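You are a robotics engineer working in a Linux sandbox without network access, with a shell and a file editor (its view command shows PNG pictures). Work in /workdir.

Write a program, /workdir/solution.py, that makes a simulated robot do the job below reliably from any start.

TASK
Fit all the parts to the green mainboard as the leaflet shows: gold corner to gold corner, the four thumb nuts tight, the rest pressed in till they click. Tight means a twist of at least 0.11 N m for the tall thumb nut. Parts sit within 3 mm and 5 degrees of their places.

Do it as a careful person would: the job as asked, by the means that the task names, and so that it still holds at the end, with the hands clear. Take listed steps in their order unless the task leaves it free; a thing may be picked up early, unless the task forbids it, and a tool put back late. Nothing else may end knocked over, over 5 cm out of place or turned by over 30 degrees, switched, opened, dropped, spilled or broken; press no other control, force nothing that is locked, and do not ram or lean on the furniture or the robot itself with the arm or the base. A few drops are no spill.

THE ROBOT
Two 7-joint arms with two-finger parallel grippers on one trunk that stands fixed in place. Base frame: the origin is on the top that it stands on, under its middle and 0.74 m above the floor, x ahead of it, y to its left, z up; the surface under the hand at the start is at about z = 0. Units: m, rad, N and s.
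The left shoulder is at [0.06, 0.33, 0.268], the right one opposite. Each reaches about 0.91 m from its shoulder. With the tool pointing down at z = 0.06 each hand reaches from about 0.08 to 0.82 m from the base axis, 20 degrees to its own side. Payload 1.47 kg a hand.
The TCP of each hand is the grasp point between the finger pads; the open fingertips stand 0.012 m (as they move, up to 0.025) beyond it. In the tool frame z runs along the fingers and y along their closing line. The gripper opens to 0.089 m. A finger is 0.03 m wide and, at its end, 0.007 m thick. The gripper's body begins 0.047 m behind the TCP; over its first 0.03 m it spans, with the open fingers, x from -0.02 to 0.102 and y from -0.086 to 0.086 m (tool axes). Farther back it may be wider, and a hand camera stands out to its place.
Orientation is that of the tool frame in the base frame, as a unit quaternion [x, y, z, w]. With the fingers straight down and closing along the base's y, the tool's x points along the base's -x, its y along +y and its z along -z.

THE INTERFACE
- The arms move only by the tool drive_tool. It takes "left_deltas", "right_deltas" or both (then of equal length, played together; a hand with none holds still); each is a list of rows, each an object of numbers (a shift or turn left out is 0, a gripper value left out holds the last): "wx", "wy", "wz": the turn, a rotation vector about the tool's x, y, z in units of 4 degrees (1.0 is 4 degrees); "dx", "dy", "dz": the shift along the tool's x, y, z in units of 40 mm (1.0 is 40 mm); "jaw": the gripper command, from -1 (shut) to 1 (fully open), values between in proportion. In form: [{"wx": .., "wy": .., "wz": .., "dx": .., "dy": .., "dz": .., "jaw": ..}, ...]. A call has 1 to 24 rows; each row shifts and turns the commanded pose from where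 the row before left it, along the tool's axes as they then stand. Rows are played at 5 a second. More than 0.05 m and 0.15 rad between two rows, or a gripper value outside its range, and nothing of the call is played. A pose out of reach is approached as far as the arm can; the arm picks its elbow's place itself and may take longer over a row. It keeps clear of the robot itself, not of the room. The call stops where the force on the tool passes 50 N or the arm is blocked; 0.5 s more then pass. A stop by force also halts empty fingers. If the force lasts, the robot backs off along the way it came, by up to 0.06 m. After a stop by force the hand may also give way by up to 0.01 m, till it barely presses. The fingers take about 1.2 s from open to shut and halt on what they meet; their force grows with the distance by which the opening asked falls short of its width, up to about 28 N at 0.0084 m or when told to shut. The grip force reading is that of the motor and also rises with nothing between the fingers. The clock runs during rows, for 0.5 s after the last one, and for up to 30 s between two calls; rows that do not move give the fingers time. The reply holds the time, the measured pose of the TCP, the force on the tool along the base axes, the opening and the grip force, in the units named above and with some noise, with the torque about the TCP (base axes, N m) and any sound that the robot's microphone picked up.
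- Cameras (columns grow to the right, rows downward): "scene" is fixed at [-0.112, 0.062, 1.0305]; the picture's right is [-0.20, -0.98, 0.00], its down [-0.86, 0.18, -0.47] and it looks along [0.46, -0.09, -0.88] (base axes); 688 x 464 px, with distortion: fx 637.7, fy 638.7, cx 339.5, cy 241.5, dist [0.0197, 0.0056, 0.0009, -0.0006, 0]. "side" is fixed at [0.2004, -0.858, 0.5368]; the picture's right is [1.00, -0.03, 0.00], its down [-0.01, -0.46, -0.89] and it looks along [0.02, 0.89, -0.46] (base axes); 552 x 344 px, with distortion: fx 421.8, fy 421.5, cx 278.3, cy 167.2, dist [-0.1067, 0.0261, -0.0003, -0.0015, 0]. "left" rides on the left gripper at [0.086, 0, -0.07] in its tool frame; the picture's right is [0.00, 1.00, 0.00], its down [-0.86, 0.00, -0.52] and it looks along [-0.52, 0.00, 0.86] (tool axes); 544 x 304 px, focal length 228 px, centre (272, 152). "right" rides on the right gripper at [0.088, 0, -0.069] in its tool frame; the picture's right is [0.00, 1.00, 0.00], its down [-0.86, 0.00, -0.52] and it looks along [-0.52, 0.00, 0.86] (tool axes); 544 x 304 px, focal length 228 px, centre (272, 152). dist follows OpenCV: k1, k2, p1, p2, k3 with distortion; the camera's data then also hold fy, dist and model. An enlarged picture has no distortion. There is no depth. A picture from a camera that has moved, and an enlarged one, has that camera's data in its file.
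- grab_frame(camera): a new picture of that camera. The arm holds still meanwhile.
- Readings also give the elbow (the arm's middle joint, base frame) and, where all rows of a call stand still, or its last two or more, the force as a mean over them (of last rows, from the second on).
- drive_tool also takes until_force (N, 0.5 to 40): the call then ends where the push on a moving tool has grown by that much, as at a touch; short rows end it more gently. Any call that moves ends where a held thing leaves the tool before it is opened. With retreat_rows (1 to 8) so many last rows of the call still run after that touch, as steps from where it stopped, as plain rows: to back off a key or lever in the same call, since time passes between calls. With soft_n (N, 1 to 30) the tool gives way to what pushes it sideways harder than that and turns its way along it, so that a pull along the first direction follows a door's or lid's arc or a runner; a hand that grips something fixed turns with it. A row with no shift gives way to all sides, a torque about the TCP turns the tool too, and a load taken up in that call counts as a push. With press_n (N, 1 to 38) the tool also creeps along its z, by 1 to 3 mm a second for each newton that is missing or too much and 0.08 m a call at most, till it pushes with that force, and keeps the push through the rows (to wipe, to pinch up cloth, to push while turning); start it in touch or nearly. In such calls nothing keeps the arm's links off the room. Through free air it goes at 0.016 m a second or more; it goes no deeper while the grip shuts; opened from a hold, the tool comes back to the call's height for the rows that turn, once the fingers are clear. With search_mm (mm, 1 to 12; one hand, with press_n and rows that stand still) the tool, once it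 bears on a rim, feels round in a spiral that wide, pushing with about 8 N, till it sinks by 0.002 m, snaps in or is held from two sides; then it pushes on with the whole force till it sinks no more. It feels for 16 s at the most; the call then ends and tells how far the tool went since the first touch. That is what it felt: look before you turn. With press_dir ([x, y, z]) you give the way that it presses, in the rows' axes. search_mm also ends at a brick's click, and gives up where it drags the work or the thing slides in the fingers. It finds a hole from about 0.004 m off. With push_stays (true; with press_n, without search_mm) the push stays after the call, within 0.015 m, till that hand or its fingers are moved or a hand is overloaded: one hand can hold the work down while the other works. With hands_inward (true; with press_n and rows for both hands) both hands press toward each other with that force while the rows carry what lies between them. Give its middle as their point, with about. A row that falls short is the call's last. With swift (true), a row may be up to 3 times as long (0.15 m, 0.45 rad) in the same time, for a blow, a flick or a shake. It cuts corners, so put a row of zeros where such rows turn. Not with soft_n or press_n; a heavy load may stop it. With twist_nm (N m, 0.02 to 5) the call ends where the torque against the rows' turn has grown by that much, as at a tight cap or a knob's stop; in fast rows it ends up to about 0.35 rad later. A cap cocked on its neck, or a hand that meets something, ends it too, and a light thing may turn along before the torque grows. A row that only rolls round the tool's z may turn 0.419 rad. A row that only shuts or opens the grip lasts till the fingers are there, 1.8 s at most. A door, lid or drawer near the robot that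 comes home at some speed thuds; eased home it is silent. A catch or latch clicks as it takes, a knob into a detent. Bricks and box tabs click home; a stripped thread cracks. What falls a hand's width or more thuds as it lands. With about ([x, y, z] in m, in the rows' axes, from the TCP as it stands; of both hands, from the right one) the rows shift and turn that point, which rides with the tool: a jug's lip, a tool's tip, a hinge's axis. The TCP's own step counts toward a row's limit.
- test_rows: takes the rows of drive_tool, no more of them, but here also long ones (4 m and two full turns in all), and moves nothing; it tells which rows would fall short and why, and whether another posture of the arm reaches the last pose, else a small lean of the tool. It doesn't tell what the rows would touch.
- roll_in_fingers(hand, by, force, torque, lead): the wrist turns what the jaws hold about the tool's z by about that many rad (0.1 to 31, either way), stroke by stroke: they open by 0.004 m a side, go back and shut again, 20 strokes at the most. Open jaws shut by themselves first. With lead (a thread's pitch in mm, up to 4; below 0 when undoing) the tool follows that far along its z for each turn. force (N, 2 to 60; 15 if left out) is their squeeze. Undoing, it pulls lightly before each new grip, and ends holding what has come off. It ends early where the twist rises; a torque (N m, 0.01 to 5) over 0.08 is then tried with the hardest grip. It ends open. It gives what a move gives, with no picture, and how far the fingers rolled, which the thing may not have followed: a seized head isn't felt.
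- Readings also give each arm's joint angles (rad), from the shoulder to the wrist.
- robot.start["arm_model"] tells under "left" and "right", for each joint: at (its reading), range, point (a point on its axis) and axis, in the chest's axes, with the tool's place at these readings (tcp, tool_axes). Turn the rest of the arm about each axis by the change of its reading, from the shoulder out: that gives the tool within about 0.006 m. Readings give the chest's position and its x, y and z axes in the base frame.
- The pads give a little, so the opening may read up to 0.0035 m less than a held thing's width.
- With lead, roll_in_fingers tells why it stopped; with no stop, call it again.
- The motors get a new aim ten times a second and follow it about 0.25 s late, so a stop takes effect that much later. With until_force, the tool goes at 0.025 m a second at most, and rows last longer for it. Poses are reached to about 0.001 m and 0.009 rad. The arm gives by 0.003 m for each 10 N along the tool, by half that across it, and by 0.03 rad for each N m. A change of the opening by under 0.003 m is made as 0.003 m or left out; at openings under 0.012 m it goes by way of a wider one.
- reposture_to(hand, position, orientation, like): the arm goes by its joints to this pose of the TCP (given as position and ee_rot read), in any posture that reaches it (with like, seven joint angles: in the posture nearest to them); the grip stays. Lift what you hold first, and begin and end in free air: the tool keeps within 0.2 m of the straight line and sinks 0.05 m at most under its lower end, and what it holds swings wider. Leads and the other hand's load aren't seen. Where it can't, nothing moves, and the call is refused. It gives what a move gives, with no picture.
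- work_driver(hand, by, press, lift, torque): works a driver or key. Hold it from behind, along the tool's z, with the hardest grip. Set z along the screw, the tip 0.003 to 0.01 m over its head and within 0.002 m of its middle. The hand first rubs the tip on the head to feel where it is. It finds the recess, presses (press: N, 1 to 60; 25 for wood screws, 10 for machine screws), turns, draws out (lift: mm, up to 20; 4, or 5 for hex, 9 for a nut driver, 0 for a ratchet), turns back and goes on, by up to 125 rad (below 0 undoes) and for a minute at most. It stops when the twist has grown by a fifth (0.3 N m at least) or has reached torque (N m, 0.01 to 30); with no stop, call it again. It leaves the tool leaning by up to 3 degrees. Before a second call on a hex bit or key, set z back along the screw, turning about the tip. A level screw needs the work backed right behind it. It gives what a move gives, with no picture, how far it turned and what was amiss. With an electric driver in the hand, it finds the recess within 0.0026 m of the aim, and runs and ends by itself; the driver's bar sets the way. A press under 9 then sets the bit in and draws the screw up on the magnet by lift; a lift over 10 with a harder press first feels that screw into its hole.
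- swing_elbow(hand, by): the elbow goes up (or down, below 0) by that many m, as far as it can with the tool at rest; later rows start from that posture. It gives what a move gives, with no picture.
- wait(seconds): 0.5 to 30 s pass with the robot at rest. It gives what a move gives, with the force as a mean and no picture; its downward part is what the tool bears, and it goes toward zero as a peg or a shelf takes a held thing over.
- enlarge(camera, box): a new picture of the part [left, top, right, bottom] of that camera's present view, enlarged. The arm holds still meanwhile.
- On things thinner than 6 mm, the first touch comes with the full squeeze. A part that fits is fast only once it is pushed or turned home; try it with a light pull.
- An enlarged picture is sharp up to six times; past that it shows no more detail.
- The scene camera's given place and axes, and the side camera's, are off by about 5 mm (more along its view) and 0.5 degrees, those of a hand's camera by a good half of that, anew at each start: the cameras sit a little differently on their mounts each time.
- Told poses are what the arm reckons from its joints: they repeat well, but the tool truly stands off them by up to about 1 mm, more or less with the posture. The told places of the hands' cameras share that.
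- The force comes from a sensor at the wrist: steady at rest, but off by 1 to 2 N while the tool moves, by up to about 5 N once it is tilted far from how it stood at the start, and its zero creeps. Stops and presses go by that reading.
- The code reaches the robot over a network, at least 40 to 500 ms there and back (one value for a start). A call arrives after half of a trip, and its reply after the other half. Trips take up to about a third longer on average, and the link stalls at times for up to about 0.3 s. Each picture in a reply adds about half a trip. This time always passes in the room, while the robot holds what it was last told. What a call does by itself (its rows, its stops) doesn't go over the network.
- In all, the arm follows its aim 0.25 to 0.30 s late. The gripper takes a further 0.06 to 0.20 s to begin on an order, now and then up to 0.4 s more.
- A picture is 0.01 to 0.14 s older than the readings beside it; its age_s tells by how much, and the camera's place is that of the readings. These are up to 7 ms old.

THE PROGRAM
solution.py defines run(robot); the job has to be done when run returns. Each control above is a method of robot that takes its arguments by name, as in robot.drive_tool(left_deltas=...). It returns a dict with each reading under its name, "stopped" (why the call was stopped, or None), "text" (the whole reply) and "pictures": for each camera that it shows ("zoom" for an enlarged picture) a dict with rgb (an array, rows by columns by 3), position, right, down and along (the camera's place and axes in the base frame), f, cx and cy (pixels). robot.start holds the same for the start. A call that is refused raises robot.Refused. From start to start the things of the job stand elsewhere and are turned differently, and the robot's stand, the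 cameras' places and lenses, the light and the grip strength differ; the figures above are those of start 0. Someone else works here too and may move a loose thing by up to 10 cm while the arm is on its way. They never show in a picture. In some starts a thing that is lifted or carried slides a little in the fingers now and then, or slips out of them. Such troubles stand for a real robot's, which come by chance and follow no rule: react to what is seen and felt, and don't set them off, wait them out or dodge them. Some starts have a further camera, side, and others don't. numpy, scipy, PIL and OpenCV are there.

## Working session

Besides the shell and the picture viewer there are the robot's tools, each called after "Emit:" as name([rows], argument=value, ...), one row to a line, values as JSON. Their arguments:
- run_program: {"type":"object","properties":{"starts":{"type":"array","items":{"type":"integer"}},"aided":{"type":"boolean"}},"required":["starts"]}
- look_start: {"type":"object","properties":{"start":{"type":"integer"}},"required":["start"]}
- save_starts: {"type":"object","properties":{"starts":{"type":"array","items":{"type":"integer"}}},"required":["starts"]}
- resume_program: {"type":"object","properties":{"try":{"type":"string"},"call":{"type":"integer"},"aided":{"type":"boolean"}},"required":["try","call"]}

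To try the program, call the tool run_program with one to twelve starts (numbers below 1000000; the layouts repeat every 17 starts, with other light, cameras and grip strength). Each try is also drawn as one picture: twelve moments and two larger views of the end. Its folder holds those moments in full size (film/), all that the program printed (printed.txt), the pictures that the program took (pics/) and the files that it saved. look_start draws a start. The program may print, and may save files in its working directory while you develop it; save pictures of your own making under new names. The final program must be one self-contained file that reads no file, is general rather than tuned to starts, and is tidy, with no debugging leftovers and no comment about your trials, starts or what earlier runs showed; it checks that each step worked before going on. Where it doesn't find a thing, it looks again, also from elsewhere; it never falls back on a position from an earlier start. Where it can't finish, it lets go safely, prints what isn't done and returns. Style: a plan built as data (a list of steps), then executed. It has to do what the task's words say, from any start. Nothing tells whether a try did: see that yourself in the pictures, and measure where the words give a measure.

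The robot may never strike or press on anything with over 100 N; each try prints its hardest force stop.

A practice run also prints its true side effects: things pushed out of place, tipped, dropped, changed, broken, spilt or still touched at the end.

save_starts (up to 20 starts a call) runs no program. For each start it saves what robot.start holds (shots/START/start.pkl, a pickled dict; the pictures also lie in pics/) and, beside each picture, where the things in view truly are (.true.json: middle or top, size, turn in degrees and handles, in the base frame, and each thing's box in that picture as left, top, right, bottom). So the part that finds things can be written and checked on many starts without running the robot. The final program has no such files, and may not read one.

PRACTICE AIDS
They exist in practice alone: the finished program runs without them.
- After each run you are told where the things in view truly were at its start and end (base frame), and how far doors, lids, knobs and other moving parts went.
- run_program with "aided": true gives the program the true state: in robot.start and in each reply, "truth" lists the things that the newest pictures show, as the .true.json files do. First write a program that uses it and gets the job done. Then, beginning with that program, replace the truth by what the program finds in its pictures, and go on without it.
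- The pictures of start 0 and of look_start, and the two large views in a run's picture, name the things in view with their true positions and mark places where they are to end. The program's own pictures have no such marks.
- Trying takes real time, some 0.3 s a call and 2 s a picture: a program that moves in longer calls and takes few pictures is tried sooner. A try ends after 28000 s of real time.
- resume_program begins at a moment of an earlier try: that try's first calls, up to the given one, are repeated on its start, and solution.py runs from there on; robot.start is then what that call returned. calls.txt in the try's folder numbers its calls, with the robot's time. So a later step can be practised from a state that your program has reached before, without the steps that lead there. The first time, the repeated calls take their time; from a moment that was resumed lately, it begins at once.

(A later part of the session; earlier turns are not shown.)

```bash
cd /workdir; cat src/90_run.py src/64_finding.py
```

```text
# ---------------------------------------------------------------------------
# Carrying the plan out
# ---------------------------------------------------------------------------

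ATTEMPTS = 8
ROUNDS = 2


def get_clear(bench, wholly):
    """After a setback, take the hands back into free air, or wholly out of the way."""
    for hand in bench.hands:
        hand.setbacks += 1
        if hand.held:
            hand.held.step = None
        with suppress(Setback):
            if hand.clearance(hand.joints[None])[0] < 0:
                hand.withdraw(20, Z if hand.held and not hand.other.held else None)
    for hand in bench.hands * wholly:
        with suppress(Setback):
            if not hand.held:
                hand.stand_by()


def fit_part(bench, step):
    """Take the step up from wherever it stands, and bring it to its end."""
    holder = next((hand for hand in bench.hands if hand.held), None)
    if holder and (holder.setbacks > 2 or holder.held.kind is not step.kind):
        put_down(holder)
    if not any(hand.held for hand in bench.hands) and not bench.placed(step):
        fetch(bench, step)
    if any(hand.held for hand in bench.hands):
        deliver(bench, step)
    else:
        close_in(bench, bench.placed(step))
    fasten(bench, bench.placed(step))


def persevere(bench, action):
    """Do the action, again after each setback; tell whether it was done."""
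    for attempt in range(ATTEMPTS):
        try:
            action()
            return True
        except Setback as setback:
            print(f"setback: {setback}")
            say('SETBACK', setback, NN[0])  # DEV
            get_clear(bench, attempt > 0)
    return False


def undone(bench, steps):
    return [step for step in steps if not (bench.placed(step) and bench.placed(step).fast)]


def carry_out(bench, steps):
    """Do the steps, picture by picture; what fails is tried again after its picture's other steps."""
    for picture in sorted({step.picture for step in steps}):
        due = [step for step in steps if step.picture <= picture]
        for _ in range(ROUNDS):
            for step in undone(bench, due):
                if GO_ON and step.picture < picture and not bench.placed(step): continue  # DEV
                mark(bench, PLAN.index(step))  # DEV
                if bench.overview is None or len(bench.parts) == len(PLAN):
                    with suppress(Setback):
                        bench.overview = overview(bench)
                persevere(bench, partial(fit_part, bench, step))
        if undone(bench, due):
            if GO_ON: continue  # DEV
            break


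def run(robot):
    bench = Bench(robot)
    BB[0] = bench  # DEV
    if persevere(bench, partial(get_bearings, bench)):
        persevere(bench, partial(search, bench, lambda: len(bench.parts) == len(PLAN)))
        carry_out(bench, PLAN)
    for hand in bench.hands:
        persevere(bench, lambda: hand.held and put_down(hand))
    for hand in bench.hands:
        persevere(bench, hand.stand_by)
    names = [step.kind.name for step in undone(bench, PLAN)]
    print("not done: " + ", ".join(names) if names else "all parts are fitted")
# ---------------------------------------------------------------------------
# Finding the parts
# ---------------------------------------------------------------------------

NEAR_SPOTS = [(x, y) for x in (-300, -100, 100, 300) for y in (-120, 100)]
FAR_SPOTS = [(x, y) for x in (-500, -300, -100, 100, 300, 500) for y in (-300, -120, 100, 300)
             if (x, y) not in NEAR_SPOTS]
CERTAIN, SURE, FAIR, PLAUSIBLE = 0.47, 0.38, 0.31, 0.25


def best_sighting(bench, kind, charts, doubtful):
    """The merit and the pose of the likeliest part of this kind on the charts."""
    shape, others = kind.shape, bench.things(doubtful)
    places = [(score, T, chart) for chart in charts
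              if (chart.layer(kind.colour) > 0).sum() * chart.pitch ** 2 > 0.04 * shape.radius ** 2
              for score, T in chart.search(shape, shift(*chart.centre[:2], 10) @ kind.stances(False), 3)]
    tried, best, excerpt = [], (0.0, None), lru_cache(3)(Chart.excerpt)
    for _, T, chart in sorted(places, key=lambda place: -place[0]):
        centre, view = apply(T, shape.centre), chart.view
        if len(tried) == 28:
            break
        if sum(length(centre - p) < 12 for p in tried) >= 4 or bench.fooled(kind, centre):
            continue
        tried.append(centre)
        T = shift(*view.cast(centre, centre[2] - 10 + bench.level(centre)) - centre) @ T
        T = fit(shape, T, [view], (3, 3, 1, 12, 12, 6), (2.5, 1.5, 1.0, 0.6), most=120)
        T = raised(bench, kind, T, view)
        if not impossible(bench, kind, T, [p for p in bench.parts if p not in doubtful]):
            view = excerpt(chart)
            score = merit(shape, T, [view], others) * Tracing(view, shape, T, others, 300).balance(T)
            best = max(best, (score, T), key=lambda item: item[0])
    return best


def clash(kind, T, part):
    """Whether a part of this kind at T would take the room of the known part."""
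    points = apply(inverse(part.pose) @ T, kind.body.balls[:, :3])
    return (part.kind.body.distance(points) < 2).mean() > 0.3


def sunk(bench, kind, T):
    """How deep a part of this kind at T would be in the bench or the mat."""
    wire = apply(inverse(bench.board) @ T, kind.body.wire)
    on_mat = MAT.distance(wire * [1, 1, 0] + 5 * Z) < -3
    return max((MAT.high[2] * on_mat - wire[:, 2]).max(), 0)


def raised(bench, kind, T, view):
    """The pose T, moved toward the camera till the part is out of the bench and the mat."""
    sight = unit(view.eye - apply(T, kind.shape.centre))
    return shift(*sight / max(sight[2], 0.5) * sunk(bench, kind, T)) @ T


def impossible(bench, kind, T, parts):
    """Whether a part of this kind at T would be in the board, a holder or one of the parts."""
    local = inverse(bench.board) @ T
    wire, inside = apply(local, kind.body.wire), apply(local, kind.body.balls[:, :3])
    return (TRAY.distance(wire).min() < -2.5 or (BOARD.distance(inside) < 0).mean() > 0.3
            or HOLDERS.distance(apply(local, kind.body.centre)) < 1
            or any(clash(kind, T, part) for part in parts))


def backdrop(bench, on_board, doubtful):
    """The known things whose colours and edges must not be taken for those of a missing part."""
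    shapes = [COMPONENTS] if on_board else [BOARD, TRAY]
    shapes += [PEDESTAL] * (bench.missing(PROCESSOR) == 0)
    return ([(LEAFLET_RIM if shape is LEAFLET else shape, T) for shape, T in bench.things(doubtful)
             if shape not in (BOARD, TRAY, MAT, PEDESTAL, HOLDERS)]
            + [(shape, bench.board) for shape in shapes])


def scan(bench, views, least, on_board=False):
    """Add those of the missing parts that the pictures show at least so clearly.

    Grey parts are told by their edges alone, so the edges of the mat and its holders are left out.
    A part may be found where one of a kind that is harder to tell was thought to be. As the
    beeper is much like a nut's head, only the very clear nuts come before it.
    """
    @lru_cache(1)
    def charts(pitch, grey):
        known = [(shape, bench.board) for shape in (MAT, TRAY, HOLDERS) if grey]
        return [Chart(view, looked_at(view, 20), 170, pitch, known) for view in views]

    for rank, kind in enumerate([*KINDS, NUT]):
        while bench.missing(kind) > 0:
            doubtful = [part for part in bench.loose() if part.kind in KINDS[rank + 1:]]
            things, grey = backdrop(bench, on_board, doubtful), kind.colour in ("metal", "white")
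            score, T = best_sighting(bench, kind, [c.cover(things) for c in charts(kind.pitch, grey)], doubtful)
            say('SIGHT', kind.name, f'{score:.2f}', '' if T is None else bf(T))  # DEV
            if score < (CERTAIN if KINDS[rank:] == [NUT, BEEPER] else least):
                break
            new = Part(kind, T)
            bench.parts = [p for p in bench.parts if not (p in doubtful and clash(p.kind, p.pose, new))] + [new]


def survey(bench, spots=NEAR_SPOTS):
    """Look from above: forget the parts that have gone, and add those that are missing."""
    for hand in bench.hands:
        hand.stand_by()
    views = [photograph(bench, None, apply(bench.board, (*at, 10)), 300) for at in spots]
    for part in bench.loose():
        shape, others = part.kind.shape, bench.things([part])
        view = max(views, key=lambda v: judge(shape, part.pose, [v], others)[2])
        T = fit(shape, part.pose, [view], (2, 2, 1, 3, 3, 3), others=others)
        if judge(shape, T, [view], others)[2] > 0.6 and merit(shape, T, [view], others) < PLAUSIBLE:
            bench.parts.remove(part)
    scan(bench, views, SURE)
    return views


def sweep(bench, spots, done, on_board=False, views=None):
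    """Look over these spots with the hands' cameras, till done says that it is enough."""
    for at in spots:
        if done():
            break
        point = apply(bench.board, (*at, 20))
        hand = nearer_hand(bench, point)
        with suppress(Setback):
            hand.other.stand_by()
            view = look(hand, point + 50 * np.array([X, Y, -X, -Y]), 200, slant=12)
            scan(bench, [view], SURE, on_board)
            if views is not None:
                views.append(view)


def nearer_hand(bench, point):
    return bench.hands[int(point[1] < 0)]


def overview(bench):
    """A picture of the whole bench, and which of its pixels show neither an arm nor a known part."""
    for hand in bench.hands:
        hand.stand_by()
    view = photograph(bench, None)
    free = np.ones(view.rgb.shape[:2], np.uint8)
    for part in bench.parts:
        corners = view.project(apply(part.pose, part.kind.body.wire))
        cv2.fillConvexPoly(free, cv2.convexHull(corners.round().astype(np.int32)), 0)
    for hand in bench.hands:
        for centre, radius in zip(*hand.balls(hand.joints)):
            cv2.circle(free, view.project(centre).astype(int).tolist(), int(1.2 * radius * view.scale(centre)), 0, -1)
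    return view, cv2.erode(free, SQUARE, iterations=2) > 0


def changes(before, after):
    """The patches in which two overviews differ by more than a soft shadow, as arrays of pixels."""
    old, new = (cv2.GaussianBlur(view.rgb, (0, 0), 0.7) for view, _ in (before, after))
    change = new - np.clip(new, cv2.erode(old, SQUARE), cv2.dilate(old, SQUARE)).astype(np.int16)
    change = np.clip(change + 128, 0, 255).astype(np.uint8)
    changed = (cv2.absdiff(change, cv2.medianBlur(change, 61)).max(-1) > 9) & before[1] & after[1]
    count, labels = cv2.connectedComponents(cv2.dilate(changed.astype(np.uint8), SQUARE, iterations=2))
    return [np.argwhere(changed & (labels == k)) for k in np.flatnonzero(np.bincount(labels[changed], minlength=count) > 12)]


def surface_at(bench, view, pixel):
    """The point of the bench, or of a known thing on it, that the picture shows at this pixel."""
    ahead = view.eye + view.T[:3, :3] @ np.r_[(pixel - view.c) / view.f, 1]
    points = np.array([view.cast(ahead, z) for z in range(150, 0, -4)])
    return points[np.r_[np.flatnonzero(nearness(points, bench.things(), 5.0) < 4), -1][0]]


def follow_changes(bench, kind, trace):
    """Take a lost part to be where the bench looks other than before, and likest to that part."""
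    view, _ = now = overview(bench)
    size, best = np.mean(np.prod(kind.shape.extent) / kind.shape.extent), (0.15, None)
    for patch in changes(bench.overview, now):
        point = surface_at(bench, view, patch.mean(0)[::-1]) + 4 * Z
        share = len(patch) / view.scale(point) ** 2 / size
        colour = min(0.25 + 2 * likeness(view.hsv[tuple(patch.T)], kind.colour).mean(), 1)
        score = colour * min(share / 0.5, 1, 2 / share) / (1 + length(point - trace) / 400)
        say('CHANGE', kind.name, f'{score:.2f} {share:.2f} {colour:.2f}', bf(pose(None, point)))  # DEV
        if not bench.fooled(kind, point):
            best = max(best, (score, point), key=lambda item: item[0])
    if best[1] is not None:
        T = kind.stances(False)[0]
        bench.parts.append(Part(kind, shift(*best[1] - apply(T, kind.shape.centre)) @ T))


def search(bench, done):
    """Look for missing parts, ever wider and closer, till done says that it is enough."""
    traces, bench.traces = bench.traces, []
    for kind, point in traces:
        if bench.overview and bench.missing(kind) > 0:
            follow_changes(bench, kind, point)
    sweep(bench, [apply(inverse(bench.board), point)[:2] for _, point in traces], done, on_board=True)
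    if done():
        return
    views = survey(bench)

    def hidden_share(at):
        points = apply(bench.board, [(at[0] + x, at[1] + y, 10) for x in range(-90, 91, 30) for y in range(-60, 61, 30)])
        return 1 - np.any([view.shows(points, [(KEEP_OUT, np.eye(4))]) for view in views], 0).mean()

    spots = sorted(((x, y) for x in (300, 150, 0, -150, -300) for y in (-160, -20, 120)),
                   key=lambda at: -hidden_share(at))
    for stage in (lambda: sweep(bench, [at for at in spots if hidden_share(at) > 0.1], done, views=views),
                  lambda: scan(bench, views, FAIR), lambda: scan(bench, views, SURE, True),
                  lambda: sweep(bench, spots, done, on_board=True), lambda: scan(bench, views, PLAUSIBLE),
                  lambda: survey(bench, FAR_SPOTS), lambda: sweep(bench, FAR_SPOTS, done),
                  bench.mirages.clear):
        if not done():
            stage()


def meeting_point(views, points):
    """Where the two lines of sight through the points come closest, and by how much they miss."""
    a, b = (unit(point - view.eye) for view, point in zip(views, points))
    between, cosine = views[1].eye - views[0].eye, a @ b
    near = views[0].eye + a * (between @ (a - cosine * b)) / (1 - cosine ** 2)
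    far = views[1].eye + b * (between @ (cosine * a - b)) / (1 - cosine ** 2)
    return (near + far) / 2, np.linalg.norm(near - far)


def guesses(part, views, wide):
    """Poses near the part's own that two pictures suggest, the best first; if wide, at any tilt."""
    kind, centre = part.kind, part.centre
    charts = [Chart(view, centre, kind.shape.radius + 30, 0.85 * kind.pitch) for view in views[:2]]
    found = []
    for T in [*kind.stances(True), *map(pose, Rotation.random(1500, len(views)).as_matrix()[:1500 * wide])]:
        T = shift(*centre - apply(T, kind.shape.centre)) @ T
        for (first, A), (second, B) in itertools.product(*(
                chart.places(kind.shape, T, 1 + (kind in (NUT, MEMORY)), 60) for chart in charts)):
            point, miss = meeting_point(views[:2], [apply(P, kind.shape.centre) for P in (A, B)])
            score = first + second - 0.025 * miss - 0.004 * np.linalg.norm(point - centre)
            found.append((score, shift(*point - centre) @ T))
    return [T for _, T in sorted(found, key=lambda item: -item[0])]


def polish(shape, T, views, others, rng, spread=(2.2, 2.2, 2.2, 4, 4, 4), patience=14, pivot=None):
    """Jolt a fitted pose out of false rests, such as one fin further on; its merit and pose."""
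    best, left = (merit(shape, T, views, others), T), patience
    pivot = T @ shift(*shape.centre) if pivot is None else pivot
    reaches = (2.5, 1.5, 0.8, 0.5)[max(spread[:3]) < 4:]
    while left:
        v = 1.5 * rng.normal(size=6) * spread * np.repeat([1, np.pi / 180], 3) * (rng.random(6) < 0.45)
        T = fit(shape, pivot @ step_pose(v) @ inverse(pivot) @ best[1], views, spread, reaches, others, pivot, 120)
        back = apply(T, shape.wire[::9]) - apply(best[1], shape.wire[::9])
        score = merit(shape, T, views, others) if np.abs(back).max() > 0.5 else 0
        left = patience if score > best[0] + 0.01 else left - 1
        best = max(best, (score, T), key=lambda item: item[0])
    return best


def marked_way(kind, T, views, others):
    """Of the poses that look like T, the one that has the kind's coloured mark where it is seen."""
    if kind.guises == 1:
        return T
    mark = Shape(kind.solids[-1:])

    def agreement(P):
        points = [apply(P, mark.patches(apply(inverse(P), view.eye), 40)[0]) for view in views]
        seen = np.concatenate([view.looks(p, mark.colour[0])[view.shows(p, others)]
                               for view, p in zip(views, points)])
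        return (seen.sum() + 1) / (len(seen) + 3)

    return max((T @ turn(Z, 360 * k / kind.guises) for k in range(kind.guises)), key=agreement)


def pinpoint(bench, part, views, settled=(), enough=1.0, wide=False):
    """Set the part's pose as the pictures have it, and tell how well they bear it out.

    It cannot be where a settled part is. A first fit that is good enough ends the search.
    A holder hides the beeper's plug, but keeps it square with the board.
    """
    kind, others = part.kind, bench.things([part])

    def rated(T):
        moved = length(apply(T, kind.shape.centre) - part.centre)
        likely = min(1.0, 1.1 - moved / 100) * np.clip(1.25 - sunk(bench, kind, T) / 10, 0, 1)
        return 0.0 if impossible(bench, kind, T, settled) else merit(kind.shape, T, views, others) * likely, T

    def tried(T):
        return rated(fit(kind.shape, T, views, (3, 3, 3, 10, 10, 10), (2.5, 2, 1.3, 0.8, 0.5), others, most=120))

    results = [tried(part.pose)]
    if results[0][0] < enough:
        starts = []
        for T in guesses(part, views, wide)[:150]:
            if len(starts) < 14 and not any(clash(kind, T, p) for p in settled) and all(
                    angle_between(T, S) > 14 or distance(T, S) > 8 for S in starts):
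                starts.append(T)
        results = sorted(results + [tried(T) for T in starts], key=lambda result: -result[0])
    rivals = [T for score, T in results if score >= 0.85 * results[0][0]]
    rivals = rivals[:1] + [T for T in rivals if T[:3, 2] @ rivals[0][:3, 2] < 0.9][:2]
    results += [rated(polish(kind.shape, T, views, others, bench.rng)[1]) for T in rivals]
    best = max(results, key=lambda result: result[0])[1]
    seconds = [best @ twin for twin in kind.twins]
    seconds += [raised(bench, kind, best, view) for view in views if sunk(bench, kind, best) > 2.5]
    results += [rated(polish(kind.shape, tried(T)[1], views, others, bench.rng)[1]) for T in seconds]
    score, T = max(results, key=lambda result: result[0])
    say('PIN', kind.name, np.array([r[0] for r in results[:6]]), f'-> {score:.2f}', bf(T))  # DEV
    if score > kind.least:
        local = inverse(bench.board) @ T
        if kind is BEEPER and local[2, 2] > 0.9 and HOLDERS.distance(local[:3, 3]) < 2:
            T = T @ turn(Z, -np.degrees(np.arctan2(local[1, 0], local[0, 0])))
        part.pose = fit(kind.shape, marked_way(kind, T, views, others), views, (1, 1, 1, 4, 4, 4),
                        (0.6, 0.4, 0.35), others, most=400)
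    return score


def examine(hand, part):
    """Take a close look at a loose part and at those next to it.

    The more often the fingers have missed it, the clearer it has to be seen.
    """
    bench, views, score = hand.bench, [], 0.0
    size, least = 2 * part.kind.shape.radius + 70, part.kind.least + 0.08 * part.misses
    for slant in (20, 35, 45, 30):
        target = apply(part.pose, shuffled(part.kind.body.wire)[:30])
        views.insert(0, look(hand, target, size, views, slant, [part]))
        if len(views) > 1:
            score = pinpoint(bench, part, views, (), 0.62 + (len(views) == 2), len(views) > 2 and score < CERTAIN)
        if len(views) > 2 and not least - 0.08 < score < least + 0.13:
            break
    if score <= least:
        bench.lose(part, mirage=True)
        raise Setback(f"the {part.kind.name} is not where it was seen")
    settled = [part]
    for other in bench.loose():
        if other is not part and gap(other.kind.body, other.pose, [(part.kind.body, part.pose)], 35) < 35:
            if judge(other.kind.shape, other.pose, views, bench.things([other]))[2] > 0.4:
                if pinpoint(bench, other, views, settled, enough=0.5) > other.kind.least:
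                    settled.append(other)
```

```bash
cd /workdir; cat lg.sh show.py; cat dev/devlog.py | head -80
```

```text
#!/bin/bash
# lg.sh run_start from [to]   compact log between step marks; S=1: only events
sed -n "/===== $2 /,/===== ${3:-end} /p" /workdir/runs/${1%_*}_start${1#*_}/log.txt | sed 's/ q \[[^]]*\]//; s/  */ /g; s/\[ /[/g; s/ \]/]/g; s/array//g; s/stopped in row [0-9]* ([a-z]* hand)://; s/|[0-9]*\]/]/; s/INSPECT \([0-9. ]*\) \[.*moved/INSP \1/; s/ e \[[^]]*\] [0-9.]* F/ F/; s/\.\([] ]\)/\1/g; s/PIN \([a-z ]*\) \[[^]]*\]/PIN \1/' | grep -v -e ' VIEW ' -e ANCHOR | if [ -n "$S" ]; then grep -v '^\[[0-9]*\]  *[lr] .*w[0-9.]* $'; else cat; fi | cut -c1-${W:-170}
"""show.py run_start n[:size] ... : pictures with overlay of the parts as known after it"""
exec(open('lib.py').read())
d='runs/%s_start%s'%tuple(sys.argv[1].split('_')); ims=[]
for a in sys.argv[2:]:
    if '_' in a: d='runs/%s_start%s'%tuple(a.split('_')); continue
    n=int(a.rstrip('o')); v=pic(d,n)
    try: s=pic(d,n+1).d['state'] if a.endswith('oo') else v.d['state']
    except IndexError: s=v.d['state']
    im=overlay(v,[(KINDS[k].shape,T,(0,255,255) if i is None else (255,0,255),150) for k,T,i in s['parts']] if a.endswith('o') else [],r=9)
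    im=cv2.resize(im,(544,round(544*im.shape[0]/im.shape[1])))[:340]; im=cv2.copyMakeBorder(im,0,340-im.shape[0],0,0,0) if 'scene' in ''.join(sys.argv) else im[:304]
    ims.append(label(im,d[5:]+' '+v.name))
while len(ims)%3 and len(ims)>3: ims.append(0*ims[0])
cv2.imwrite('v/a.png',np.vstack([np.hstack(ims[i:i+3]) for i in range(0,len(ims),3)]))
import pickle,time,os,traceback
cv2.setNumThreads(1)
np.set_printoptions(precision=2,suppress=True,linewidth=220)
LOGS=[None]; BB=[None]; NN=[0]
def say(*a):
    if LOGS[0] is None: LOGS[0]=open(os.environ.get('LOGF','log.txt'),'w')
    c=BB[0].reply.get('clock',0) if BB[0] else 0
    print(f'[{c:.0f}|{time.process_time():.0f}]',*a,file=LOGS[0]); LOGS[0].flush()
def bf(T):
    B=BB[0].board if BB[0] and BB[0].board is not None else np.eye(4)
    M=inverse(B)@T; return f'{M[:3,3].round(1)} r{np.degrees(rotvec(M[:3,:3])).round(1)}'
def log(hand,reply,aim):
    BB[0]=hand.bench; P=hand.pose
    extra=[l for l in reply['text'].split('\n') if l and not l.startswith(('clock','left_','right_','chest','left joints','right joints','stopped'))]
    st=(reply['stopped'] or '').replace('the force on the tool changed by as much as was asked','TOUCH').split(';')[0]
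    B=hand.bench.board if hand.bench.board is not None else np.eye(4)
    say('   .',hand.side[0],apply(inverse(B),P[:3,3]).round(1),'e',(B[:3,:3].T@(P[:3,3]-aim[:3,3])).round(1),f'{angle_between(P,aim):.1f}','F',hand.reading('wrist_force'),f'w{hand.width:.1f}','q',hand.joints.round(1),st,'|'.join(extra))
def keep(tag,obj):
    NN[0]+=1; pickle.dump(obj,open(f'{NN[0]:03d}_{tag}.pkl','wb'))
DUMP=[True]
def dump(v,hand):
    b=BB[0]
    if b is None or not DUMP[0]: return
    v.n=NN[0]+1
    keep(hand.side if hand else 'scene',dict(jpg=cv2.imencode('.png',v.rgb,[cv2.IMWRITE_PNG_COMPRESSION,1])[1],T=v.T,f=v.f,c=v.c,screens=[(s.solids,T) for s,T in v.screens],state=state(b),truth=b.reply.get('truth')))
def state(b):
    return dict(board=b.board,leaflet=[T for s,T in b.fixtures if s is LEAFLET],parts=[(p.kind.name,p.pose,None if p.step is None else [s is p.step for s in PLAN].index(True)) for p in b.parts],
        hands=[dict(bias=h.bias,camera_error=h.camera_error,aim=h.aim,hold=h.hold,span=h.span,held=b.parts.index(h.held) if h.held else None) for h in b.hands],camera_error=b.camera_error,
        fast=[p.fast for p in b.parts],traces=[(k.name,p) for k,p in b.traces],reply={k:v for k,v in b.reply.items() if k not in('pictures','truth','arm_model')})
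def kind_of(k): return next(q for q in KINDS if q.name==k) if isinstance(k,str) else [COPPER_SINK,GRAPHICS,MEMORY,NETWORK,BLUE_SINK,KEY,BOOT,SECURITY,PROCESSOR,BEEPER,NARROW_SINK,NUT][k]
GO_ON=False; CALLS=[0]
def mark(b,tag):
    say('=====',tag,'clock',b.reply['clock'],'pic',NN[0],'call',CALLS[0])
    if DUMP[0]: pickle.dump((state(b),{k:{**c,'rgb':np.zeros_like(c['rgb'])[...,:1]} for k,c in b.cameras.items()}),open(f'state_{tag}.pk','wb'))
```

```bash
cd /workdir; cat src/70_grasps.py src/80_handling.py
```

```text
# ---------------------------------------------------------------------------
# Choosing how to hold a part
# ---------------------------------------------------------------------------

MOST_LEAN = {"lay": 16, "press": 16, "click": 46, "screw": 46}
HAND_OVER_COST, MOVING_COST = 3.0, 8.5


@dataclass(eq=False)
class Approach:
    """Grasps that share one attitude R of the tool, in the part's frame.

    The part takes up the span between the jaws; if they come askew it may turn and give way
    down to the least width. For each grasp there is the TCP's place, the cost of its weakness,
    and how far off the part's upright axis the pads bear.
    """
    R: np.ndarray
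    span: float
    least: float
    places: np.ndarray
    costs: np.ndarray
    levers: np.ndarray

    @property
    def askew(self):
        return self.span > self.least + 0.01

    @property
    def likeliest(self):
        return pose(self.R, self.places[self.costs.argmin()])

    def feelers(self, width, which):
        """For each of these grasps, the points of the fingers that are likeliest to meet something."""
        return self.places[which, None] + finger_points(width) @ self.R.T


@dataclass
class Grasp:
    """G is the tool's pose in the part's frame.

    For each of the sites that it was chosen for, it has the arm's posture and the opening
    with which the jaws come or go.
    """
    cost: float
    hand: Hand
    approach: Approach
    G: np.ndarray
    sites: list
    joints: list
    openings: list

    @property
    def span(self):
        return self.approach.span


def lean(R):
    """The angle of the tool's z from straight down."""
    return np.degrees(np.arccos(np.clip(-R[2, 2], -1, 1)))


def opening_for(span, margin):
    return float(np.clip(span + 2 * margin, 12.4, FULL_OPENING))


@lru_cache(None)
def finger_points(width):
    w, t = width / 2, tip(width)
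    return np.vstack([lattice(np.linspace(-PAD_HALF, PAD_HALF, 5), [-w - 7, -w, w, w + 7], [t]),
                      lattice([-PAD_HALF, PAD_HALF], [-w - 3.5, w + 3.5], t - np.array([8, 18, 30, 41])),
                      lattice([-8, 8], [-w - 13.5, w + 13.5], [t - 8])])


def flat_approaches(kind, solid, axis, skew):
    """The approaches to one pair of faces of a solid, from all round, turned by the skew."""
    grip = Shape([solid])
    plane, half = np.delete(np.eye(3), axis, 0), np.delete(grip.half[0], axis)
    edge, across = (half < 1) | [grip.round[0], False], np.eye(3)[axis] * grip.half[0]
    face = lattice(*([0.0] if is_edge else np.linspace(-h, h, 21) for h, is_edge in zip(half, edge)))
    inside = np.where(edge, 99, half - np.abs(face)).min(1)
    steps = np.clip(half / 5, 1.0, 6.0)
    tips = lattice(*(s * np.arange(-((h + 17) // s), (h + 17) // s + 1) for h, s in zip(half, steps)))
    y = skew[:, axis]
    span, face = 2 * np.abs(y) @ grip.half[0], grip.mid[0] + face @ plane
    tips, t = grip.mid[0] + tips @ plane @ skew.T, tip(span)
    pads = lattice(np.linspace(-1, 1, 6) * (PAD_HALF + 1.5), [-span / 2 - 1, span / 2 + 1],
                   t + 1.5 - np.r_[0:30:2.5, 30:70:7])
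    for angle in np.radians(np.arange(0, 360, 15)):
        z = skew @ (np.cos(angle) * plane[0] + np.sin(angle) * plane[1])
        R = np.stack([np.cross(y, z), y, z], 1)
        depth, aside = ((tips @ e)[:, None] - face @ e for e in (z, R[:, 0]))
        within = np.minimum(np.minimum(depth, 41 - depth) - abs(across @ z),
                            PAD_HALF - np.abs(aside) - abs(across @ R[:, 0]))
        bite = 2 * np.minimum(within, inside).max(1)
        keep = np.flatnonzero((bite > 2.9) & (depth.max(1) < t + 40))
        keep = keep[kind.body.nearness((tips[keep] - t * z)[:, None] + pads @ R.T, 1.0).min(1) > 0.9]
        share = (within[keep] > 0) / (within[keep] > 0).sum(1, keepdims=True)
        middle = share @ face
        spread = np.sqrt(np.abs(share @ dot(face, face) - dot(middle, middle))) + 1
        costs = ((5.5 / bite[keep]) ** 2 + np.abs(dot(share, aside[keep])) / 40 + dot(share, depth[keep]) / 20
                 + kind.mass * length(middle - kind.body.centre) / spread)
        if len(keep):
            yield Approach(R, span, grip.extent[axis], tips[keep] - t * z, costs, length(middle[:, :2]))


@lru_cache(None)
def approaches(kind, askew=0):
    """All the ways to hold a part of this kind, with the jaws square or so many degrees askew."""
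    found = []
    for rank, (solid, axis) in enumerate(kind.grips):
        spins = [rotation(Z, a) for a in range(0, 180 if solid[7] else 1, 15)]
        axes = [e for e in np.delete(np.eye(3), axis, 0) if not (solid[7] and e[2])]
        skews = [rotation(e, a) for e in axes for a in (-askew, askew)] if askew else [np.eye(3)]
        flat = [a for skew in skews for a in flat_approaches(kind, solid, axis, skew)]
        for a, S in itertools.product(flat, spins):
            spun = replace(a, places=(a.places @ S.T).astype(np.float32), costs=a.costs + 0.15 * rank)
            found += [replace(spun, R=S @ a.R @ rotation(Z, flip)) for flip in (0, 180)]
    return found


def crowding(fixed, loose=3.0):
    """The cost of passing at these gaps by things that are fixed and by things that can yield."""
    cost = 0.25 * np.maximum(2.5 - fixed, 0) ** 2 + 0.2 * np.maximum(3 - loose, 0) ** 2
    return np.where((fixed > 0.2) & (loose > -4), cost + 3 * np.maximum(1 - fixed, 0), np.inf)


class Site:
    """A pose T of a part, and what it costs to have the fingers round the part there."""

    def __init__(self, bench, parts, T, margins, arms):
        self.parts, self.T, self.margins, self.arms, self.estimates = parts, T, margins, arms, {}
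        self.fixed = bench.obstacles(parts + bench.loose())
        self.loose = [(p.kind.body, p.pose) for p in bench.loose() if p not in parts]

    def reach(self, hand, G, opening):
        """The hand's posture for the grasp G and its cost, if it can come there."""
        T, partner = self.T @ G, hand.other.shoulder
        found = hand.posture(T, tool=NO_TOOL, partner=partner)
        if found and hand.gate(T @ shift(z=-STANDOFF), found[0], -T[:3, 2], gripper(opening).balls, partner):
            return found[0], found[1] / 2
        return None, np.inf

    def arm(self, hand, approach):
        """About what the hand's posture costs for any of the approach's grasps."""
        key = (hand, *(self.T[:3, :3] @ approach.R + 0.00123).round(2).ravel())
        if key not in self.arms:
            self.arms[key] = self.reach(hand, approach.likeliest, opening_for(approach.span, self.margins[0]))[1]
        return self.arms[key]

    def rough(self, approach, which=slice(None)):
        """A quick estimate of the cost for each of these grasps of the approach."""
        if approach not in self.estimates:
            up = self.T[2, :3]
            low = self.T[2, 3] + approach.places @ up + (gripper(approach.span).wire @ (up @ approach.R)).min()
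            self.estimates[approach] = costs = crowding(low)
            above = np.isfinite(costs)
            if above.any():
                points = apply(self.T, approach.feelers(opening_for(approach.span, self.margins[-1]), above))
                costs[above] += crowding(*(nearness(points, things, 3.0).min(1) for things in (self.fixed, self.loose)))
        return self.estimates[approach][which]

    def cost(self, width, T):
        fixed = gap(gripper(width), T, self.fixed)
        return float(crowding(fixed, gap(gripper(width), T, self.loose) if fixed > 0 else 0))

    def exact(self, G, span):
        """The cost of the grasp G with the opening that suits it best, and that opening."""
        T, best = self.T @ G, (np.inf, 0.0)
        shut = self.cost(span, T)
        for rank, margin in enumerate(self.margins):
            opening, cost, tightness = opening_for(span, margin), shut, 0.4 * rank ** 2
            for back in (0, 15, 40):
                if cost + tightness < best[0]:
                    cost = max(cost, self.cost(opening, T @ shift(z=-back)))
            best = min(best, (cost + tightness, opening))
        return best


class Sharing:
    """What it costs to have the fingers round a part that the other hand holds too, by G."""

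    def __init__(self, G, span):
        self.G, self.span = G, span

    def reach(self, hand, G, opening):
        return None, 0.0

    def arm(self, hand, approach):
        """The cost of the two grippers' bodies being close."""
        body = gripper(20).balls[:, 2] < -60
        own, other = (moved_balls(T, gripper(20))[body] for T in (approach.likeliest, self.G))
        room = apart(own[:, :3], own[:, 3], other[:, :3], other[:, 3])
        return max(30 - room, 0) / 20 if room > 0 else np.inf

    def rough(self, approach, which):
        return crowding(np.minimum(*(
            nearness(approach.feelers(approach.span + own, which), [(fingers(self.span + 10 - own), self.G)], 4.0).min(1)
            for own in (0, 10))) - 1)

    def exact(self, G, span):
        least = 4.0
        for back, (A, a, B, b) in itertools.product((0, 20), ((G, span, self.G, self.span), (self.G, self.span, G, span))):
            if least > 1:
                least = gap(gripper(opening_for(a, 5)), A @ shift(z=-back), [(gripper(b), B)], least)
        return float(crowding(least - 1)), opening_for(span, 5)


def grasping(hand, approach, costs, sites):
    """The option of using one of the approach's grasps at all of these sites."""
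    for site in sites:
        yield costs.min()
        costs = costs + site.arm(hand, approach)
        yield costs.min()
        which = np.flatnonzero(costs < costs.min() + 6)
        which = which[::1 + len(which) // 150] if isinstance(site, Sharing) else which
        before, costs = costs, np.full(len(costs), np.inf)
        costs[which] = before[which] + site.rough(approach, which)

    def in_full(i):
        G, cost, openings = pose(approach.R, approach.places[i]), costs[i], []
        for site in sites:
            yield cost
            extra, opening = site.exact(G, approach.span)
            cost, openings = cost + extra, openings + [opening]
        yield cost
        joints, efforts = zip(*(site.reach(hand, G, opening) for site, opening in zip(sites, openings)))
        if sum(efforts) < np.inf:
            yield Grasp(cost, hand, approach, G, sites, joints, openings)

    yield from best_first(in_full(i) for i in np.argsort(costs)[:6])


def seats(bench, step):
    """The poses in which the part is in its place."""
    ways = step.kind.symmetry or 12
    return [bench.board @ shift(*step.seat) @ turn(Z, 360 * k / ways) for k in range(ways)]


def seat_sites(bench, parts, step):
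    arms = {}
    return [Site(bench, parts, T, (4.5, 2.5), arms) for T in seats(bench, step)]


def seating_costs(approach, step, leeway=0):
    """What each of the approach's grasps costs for putting the part into its socket.

    Under a push, a part tips easily if the jaws close along its plug.
    """
    angle = lean(approach.R)
    tipping = 3 * abs(approach.R[:, 1] @ step.kind.blade) * (step.fastening == "click")
    return approach.costs + approach.levers / 12 + tipping + (
        (angle / 30) ** 2 if angle < MOST_LEAN[step.fastening] + leeway else np.inf)


def upright_grasps(hand, step, sites):
    """For each depth, the best upright grasps with which the hand can seat the part, and their costs."""
    for a in approaches(step.kind):
        if lean(a.R) < 1:
            site = min(sites, key=lambda s: s.arm(hand, a))
            costs = seating_costs(a, step) + site.rough(a) + site.arm(hand, a)
            depths = a.places[:, 2].round(1)
            for depth in np.unique(depths[costs < costs.min() + 2])[::-2]:
                i = np.where(depths == depth, costs, np.inf).argmin()
                yield costs[i], Sharing(pose(a.R, a.places[i]), a.span)


def plan_pick(bench, parts, step):
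    """The best grasp for picking one of the parts up, so that one hand or the other can seat it.

    Failing that, it is a grasp with which to move the part to a better place.
    The more has gone wrong with a part, the more chance has a say, so that it is not just repeated.
    """
    sites = [Site(bench, [part], part.pose, (6.0, 3.5, 2.0), {}) for part in parts]
    sockets = seat_sites(bench, parts, step)
    moving_cost = MOVING_COST + 3 * max(part.moves for part in parts)
    takers = lru_cache(None)(lambda hand: list(upright_grasps(hand.other, step, sockets)))

    def passing(hand, site, a, costs):
        yield costs.min()
        yield from best_first(grasping(hand, a, costs + cost, [site, sharing]) for cost, sharing in takers(hand)
                              if abs(a.R[:, 1] @ sharing.G[:3, 1]) % 0.999 < 0.01)

    def picking(site, a):
        troubles = site.parts[0].misses + site.parts[0].moves
        base = 0.8 * (lean(site.T[:3, :3] @ a.R) / 45) ** 2 + troubles * (0.2 + 0.8 * bench.rng.random())
        direct, indirect, moving = (base + costs for costs in (
            seating_costs(a, step), a.costs + HAND_OVER_COST, a.costs + moving_cost))
        cheapest = moving if a.askew else np.minimum(direct, indirect)
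        yield cheapest.min()
        yield (cheapest + site.rough(a)).min()
        options = [grasping(hand, a, moving, [site]) for hand in bench.hands]
        for hand in bench.hands * (not a.askew):
            options += [grasping(hand, a, direct, [site, socket]) for socket in sockets]
            options += [passing(hand, site, a, indirect)]
        yield from best_first(options)

    def coming(askew):
        extra = askew / 20
        yield (moving_cost + extra) * (askew > 0)
        yield from best_first(picking(site, replace(a, costs=a.costs + extra))
                              for site in sites for a in approaches(step.kind, askew)
                              if lean(site.T[:3, :3] @ a.R) < 76)

    return choose(map(coming, (0, 12, 24, 36)), moving_cost + 15)


def plan_seating(hand, step):
    """How the hand can seat its part as it holds it now, if it can."""
    G = inverse(hand.hold)
    held = Approach(G[:3, :3], hand.span, hand.span, G[None, :3, 3], np.zeros(1), np.zeros(1))
    return choose(grasping(hand, held, seating_costs(held, step, 8), [site])
                  for site in seat_sites(hand.bench, [hand.held], step))


def plan_taking(giver, step):
    """The best grasp with which the other hand can take the part over and seat it."""
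    sharing, sites = Sharing(inverse(giver.hold), giver.span), seat_sites(giver.bench, [giver.held], step)
    return choose(grasping(giver.other, a, seating_costs(a, step), [sharing, site])
                  for a in approaches(step.kind) if lean(a.R) < MOST_LEAN[step.fastening] for site in sites)
# ---------------------------------------------------------------------------
# Picking parts up, handing them over and putting them down
# ---------------------------------------------------------------------------

def frame_size(kind):
    return max(85.0, 1.5 * kind.shape.radius + 30)


def clarity(shape, T, views, others):
    """How well the pictures bear out what they show of a shape, which the fingers may half hide."""
    edges, colours, seen = judge(shape, T, views, others)
    return edges * np.sqrt(colours) * min(1.0, seen / 0.25)


def confirm(hand, part):
    """Take a last look at the part before reaching for it."""
    shape, others = part.kind.shape, hand.bench.things([part])
    view = photograph(hand.bench, hand, part.centre, frame_size(part.kind))
    T = fit(shape, part.pose, [view], (0.8, 0.8, 0.3, 1, 1, 1), (1.5, 1.0, 0.6, 0.4), others)
    change = apply(T, shape.centre) - part.centre
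    say('CONFIRM', f'{clarity(shape, T, [view], others):.2f}', np.array(judge(shape, T, [view], others)), change)  # DEV
    if judge(shape, T, [view], others)[2] > 0.25:
        if clarity(shape, T, [view], others) < (FAIR if part.kind.twins else PLAUSIBLE) or length(change) > 3:
            hand.bench.lose(part)
            raise Setback(f"the {part.kind.name} is no longer as it was seen")
        part.pose = shift(*change[:2]) @ part.pose


def close_on(hand, part, grasp):
    """Slide the open fingers round the part and take it.

    If it is only to be moved, any firm hold will do.
    """
    T, least, casual = part.pose @ grasp.G, grasp.approach.least, len(grasp.sites) == 1
    if hand.advance(T):
        hand.set_opening(0)
        if (0.6 * least if casual else least - 3.5) < hand.width < grasp.span + 2.5 + 5 * casual:
            x, _, z = (inverse(hand.pose) @ T)[:3, 3]
            hand.held, hand.hold, hand.setbacks = part, shift(x, 0, z) @ inverse(grasp.G), 0
            hand.span = hand.width if casual else grasp.span
            return
    part.misses += part is not hand.other.held
    hand.let_go(grasp.openings[0])
    raise Setback(f"the fingers did not get round the {part.kind.name}")


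def pick_up(grasp):
    hand, site = grasp.hand, grasp.sites[0]
    part, hover = site.parts[0], site.T @ grasp.G @ shift(z=-STANDOFF)
    hand.set_opening(grasp.openings[0])
    hand.enter(hover, grasp.joints[0], -hover[:3, 2])
    hand.advance(hover)
    confirm(hand, part)
    close_on(hand, part, grasp)
    hand.slide(shift(z=14) @ hand.aim, step=3.0, rest=0)
    open_above = all(gap(shape, shift(z=z) @ T, site.fixed) > 0.5 for z in (15, 35, 55)
                     for shape, T in ((gripper(grasp.span), hand.pose), (part.kind.body, part.pose)))
    hand.withdraw(30, Z if open_above else None)


def spun(part, T, views, others):
    """The pose T of a round part, spun as a picture from below shows its plug, or else as it was."""
    below = [view for view in views if unit(apply(inverse(T), view.eye))[2] < -0.4]
    model = part.pose
    if part.kind is BEEPER and below:
        model = max((fit(BEEPER_PLUG, P, below, (0.6, 0.6, 0.6, 1, 1, 8), (1.0, 0.6, 0.4, 0.3), others, P)
                     for P in (T @ turn(Z, angle) for angle in range(-90, 90, 12))),
                    key=lambda P: clarity(BEEPER_PLUG, P, below, others))
    R = T[:3, :3].T @ model[:3, :3]
    return T @ turn(Z, np.degrees(np.arctan2(R[1, 0] - R[0, 1], R[0, 0] + R[1, 1])))


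def inspect(hand, views, thorough):
    """Tell from the pictures how the hand holds its part."""
    part, others, rng = hand.held, hand.bench.things([hand.held]), hand.bench.rng
    shape, pivot = part.kind.shape, hand.pose @ shift(z=tip(hand.span) - 6)
    play, clear = (2.2, 0.8, 2.2, 2, 6, 3), partial(clarity, shape, views=views, others=others)
    T = fit(shape, part.pose, views, play, (2.0, 1.3, 0.8, 0.5), others, pivot)
    first = clear(T)  # DEV
    if thorough or clear(T) < SURE:
        T = polish(shape, T, views, others, rng, play, pivot=pivot)[1]
    if clear(T) < SURE:
        T = polish(shape, T, views, others, rng, (6, 0.8, 6, 2, 18, 8), 40, pivot)[1]
    if thorough:
        twins = [polish(shape, fit(shape, T @ twin, views, play, others=others, pivot=pivot), views,
                        others, rng, play, pivot=pivot)[1] for twin in part.kind.twins]
        if twins: say('TWINS', f'{clear(T):.2f}', np.array([clear(P) for P in twins]))  # DEV
        T = max([T] + twins, key=lambda P: clear(P) + 0.06 * (P is T))
    T = fit(shape, T, views, play, (0.6, 0.4, 0.35), others, pivot, 400)
    if part.kind in (NUT, BEEPER):
        T = spun(part, T, views, others)
    say('INSPECT', f'{first:.2f} {clear(T):.2f}', [np.array(judge(shape, T, [v], others)) for v in views], 'moved', apply(inverse(pivot) @ T @ inverse(part.pose), pivot[:3, 3]), np.degrees(pivot[:3, :3].T @ rotvec(T[:3, :3] @ part.pose[:3, :3].T)), bf(T), NN[0])  # DEV
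    if clear(T) < PLAUSIBLE:
        raise Setback(f"the {part.kind.name} cannot be made out in the fingers")
    part.pose, hand.hold = T, inverse(hand.pose) @ T


def both_views(bench, part):
    return [photograph(bench, hand, part.centre, frame_size(part.kind)) for hand in bench.hands]


def meeting(giver, G):
    """Where to hold the part for the other hand to come to G: its pose M, and both arms' postures."""
    bench, taker, own = giver.bench, giver.other, inverse(giver.hold)
    across = unit(own[:3, 2] - G[:3, 2]) * (1 if giver.side == "left" else -1)
    level = Rotation.align_vectors([-Y], [across])[0].as_matrix()
    tool = taker.tool_balls

    def meeting_at(x, y, z, yaw, roll):
        R = rotation(Z, yaw) @ rotation(Y, roll) @ level
        M = pose(R, (x, y, z)) @ shift(*-giver.held.kind.body.centre)
        over_board = TRAY.distance(apply(inverse(bench.board), (x, y, 20))) < 30
        cost = (sum((lean(M @ P) / 70) ** 2 for P in (own, G)) + abs(yaw) / 150 + abs(y) / 500
                + z / 300 + 0.8 * over_board + 0.3 * bench.rng.random())
        yield cost
        first = giver.posture(M @ own, partner=taker.shoulder, room=CLEARANCE)
        yield cost + first[1] / 2 if first else np.inf
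        T, partner = M @ G, giver.balls(first[0])
        second = taker.posture(T, None, tool, giver.balls(first[0], NO_TOOL), CLEARANCE)
        gate = second and taker.gate(T @ shift(z=-STANDOFF), second[0], -T[:3, 2], tool, partner)
        cost += (first[1] + second[1]) / 2 if gate else np.inf
        for effort, extra in ((0, 0.0), (30, 0.5)):
            yield cost + extra
            if giver.route(first[0], effort, taker.shoulder) and taker.route(gate[1], effort, partner):
                yield SimpleNamespace(cost=cost + extra, M=M, giver=first[0], taker=second[0])

    best = choose(itertools.starmap(meeting_at, itertools.product(
        (260, 360), (-220, -110, 0, 110, 220), (150, 230), (-30, 0, 30), range(0, 360, 30))), 7.0)
    if best is None:
        raise Setback("the hands cannot meet")
    say('MEET', f'{best.cost:.1f}', bf(best.M))  # DEV
    return best


def present(giver, G, opening):
    """Hold the part out, and have the other hand look at it from short of the pose G."""
    taker, part = giver.other, giver.held
    with suppress(Setback):
        taker.stand_by()
    taker.set_opening(opening)
    place = meeting(giver, G)
    giver.enter(place.M @ inverse(giver.hold), place.giver, Z)
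    hover = part.pose @ G @ shift(z=-STANDOFF)
    taker.enter(hover, place.taker, -hover[:3, 2])
    inspect(giver, both_views(giver.bench, part), True)


def show_plug(hand):
    """Let the other hand's camera see from below which way the held part's plug runs."""
    x = unit(hand.hold[0, :3] * [1, 1, 0])
    present(hand, pose(np.stack([x, np.cross(Z, x), Z], 1), -25 * Z), 60.0)
    hand.other.stand_by()


def hand_over(giver, step, grasp):
    """Pass the part to the other hand."""
    bench, taker, part = giver.bench, giver.other, giver.held
    present(giver, grasp.G, grasp.openings[0])
    grasp = choose([grasping(taker, grasp.approach, seating_costs(grasp.approach, step),
                             [Sharing(inverse(giver.hold), giver.span), grasp.sites[1]])])
    if grasp is None:
        raise Setback(f"the {part.kind.name} has shifted in the fingers")
    taker.adjust(part.pose @ grasp.G @ shift(z=-35))
    inspect(giver, both_views(bench, part), False)
    close_on(taker, part, grasp)
    giver.let_go(opening_for(giver.span, 5))
    giver.stand_by()


def put_down(hand):
    """Lay the part down on a free and level patch of the bench, if possible within both hands' reach."""
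    bench, part = hand.bench, hand.held
    body, things = part.kind.body, bench.obstacles([part])
    upright = hand.pose if lean(hand.pose) < 55 else turn(X, 180)
    disc = lattice(*[np.linspace(-1, 1, 9)] * 2) * (body.radius + 40)

    def laying(spot, level, yaw, cost):
        yield cost
        T = pose(rotation(Z, yaw) @ upright[:3, :3])
        points = np.vstack([apply(T @ hand.hold, body.wire), apply(T, fingers(hand.span).wire)])
        T[:3, 3] = spot - np.r_[apply(T @ hand.hold, body.centre)[:2], points[:, 2].min() - level - 1]
        above = shift(z=5) @ T
        room = min(gap(body, above @ hand.hold, things, 5.0), gap(gripper(hand.span + 16), above, things, 5.0))
        yield cost + 5 - room if room > 2 else np.inf
        found = hand.posture(shift(z=30) @ T, partner=hand.other.shoulder)
        cost += 5 - room + found[1] if found else np.inf
        yield cost
        second = hand.other.posture(shift(z=30) @ T @ turn(Z, 90), None, NO_TOOL, hand.shoulder)
        yield SimpleNamespace(cost=cost + (second[1] if second else 2), T=T, joints=found[0])

    options = []
    for spot in apply(bench.board, lattice(np.arange(-280, 456, 35), np.arange(-230, 111, 34), [0])):
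        level, points = bench.level(spot), spot + np.c_[disc, 0 * disc[:, 0]]
        if spot[0] > 150 and level < 20:
            blocked = nearness(points + (level + 6) * Z, things, 5.0) < 5
            edge = MAT.distance(apply(inverse(bench.board), points + 5 * Z)) * (level > 0) > 0
            weight = 1 / (length(disc) + 15) ** 2
            cost = (10 * weight @ (blocked | edge) / weight.sum() + abs(spot[1]) / 400
                    + part.moves * bench.rng.random())
            options += [laying(spot, level, yaw, cost + abs(yaw) / 400) for yaw in range(-135, 181, 45)]
    best = choose(options)
    if best is None:
        raise Setback(f"no place to put the {part.kind.name} down")
    say('LAY', f'{best.cost:.1f}', bf(best.T))  # DEV
    hand.enter(shift(z=30) @ best.T, best.joints, Z)
    hand.advance(shift(z=12) @ best.T)
    hand.advance(shift(z=-8) @ best.T, step=2.0, until_force=3.0)
    part.moves += 1
    hand.let_go(opening_for(hand.span, 8))


def fetch(bench, step):
    """Find a part for the step and pick it up; one that has got onto the board comes first."""
    if bench.traces or not bench.loose(step.kind):
        search(bench, lambda: bench.missing(step.kind) == 0)
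    parts = sorted(bench.loose(step.kind), key=lambda p: distance(p.pose, seats(bench, step)[0]))
    if not parts:
        raise Setback(f"the {step.kind.name} is not to be found")
    parts = [p for p in parts if bench.level(p.centre) == PCB_TOP][:1] or parts
    grasp = len(parts) > 1 and plan_pick(bench, parts, step)
    part = grasp.sites[0].parts[0] if grasp else parts[bench.rng.integers(len(parts))]
    hand = grasp.hand if grasp else nearer_hand(bench, part.centre)
    hand.other.stand_by()
    examine(hand, part)
    if in_socket(bench, part, step) and not part.astray:
        part.step = step
        return
    grasp = plan_pick(bench, [part], step)
    if grasp is None:
        part.misses += 1
        raise Setback(f"the fingers cannot get at the {part.kind.name}")
    say('PICK', grasp.hand.side, f'c{grasp.cost:.1f}', [type(s).__name__ for s in grasp.sites], f'tilt {lean(part.pose @ grasp.G):.0f}/{lean(grasp.G):.0f}', grasp.span, grasp.openings, apply(grasp.G, [0, 0, tip(grasp.span)]))  # DEV
    pick_up(grasp)
    if grasp.approach.askew:
        put_down(grasp.hand)
        raise Setback(f"the {part.kind.name} had to be moved to a place with more room")
```

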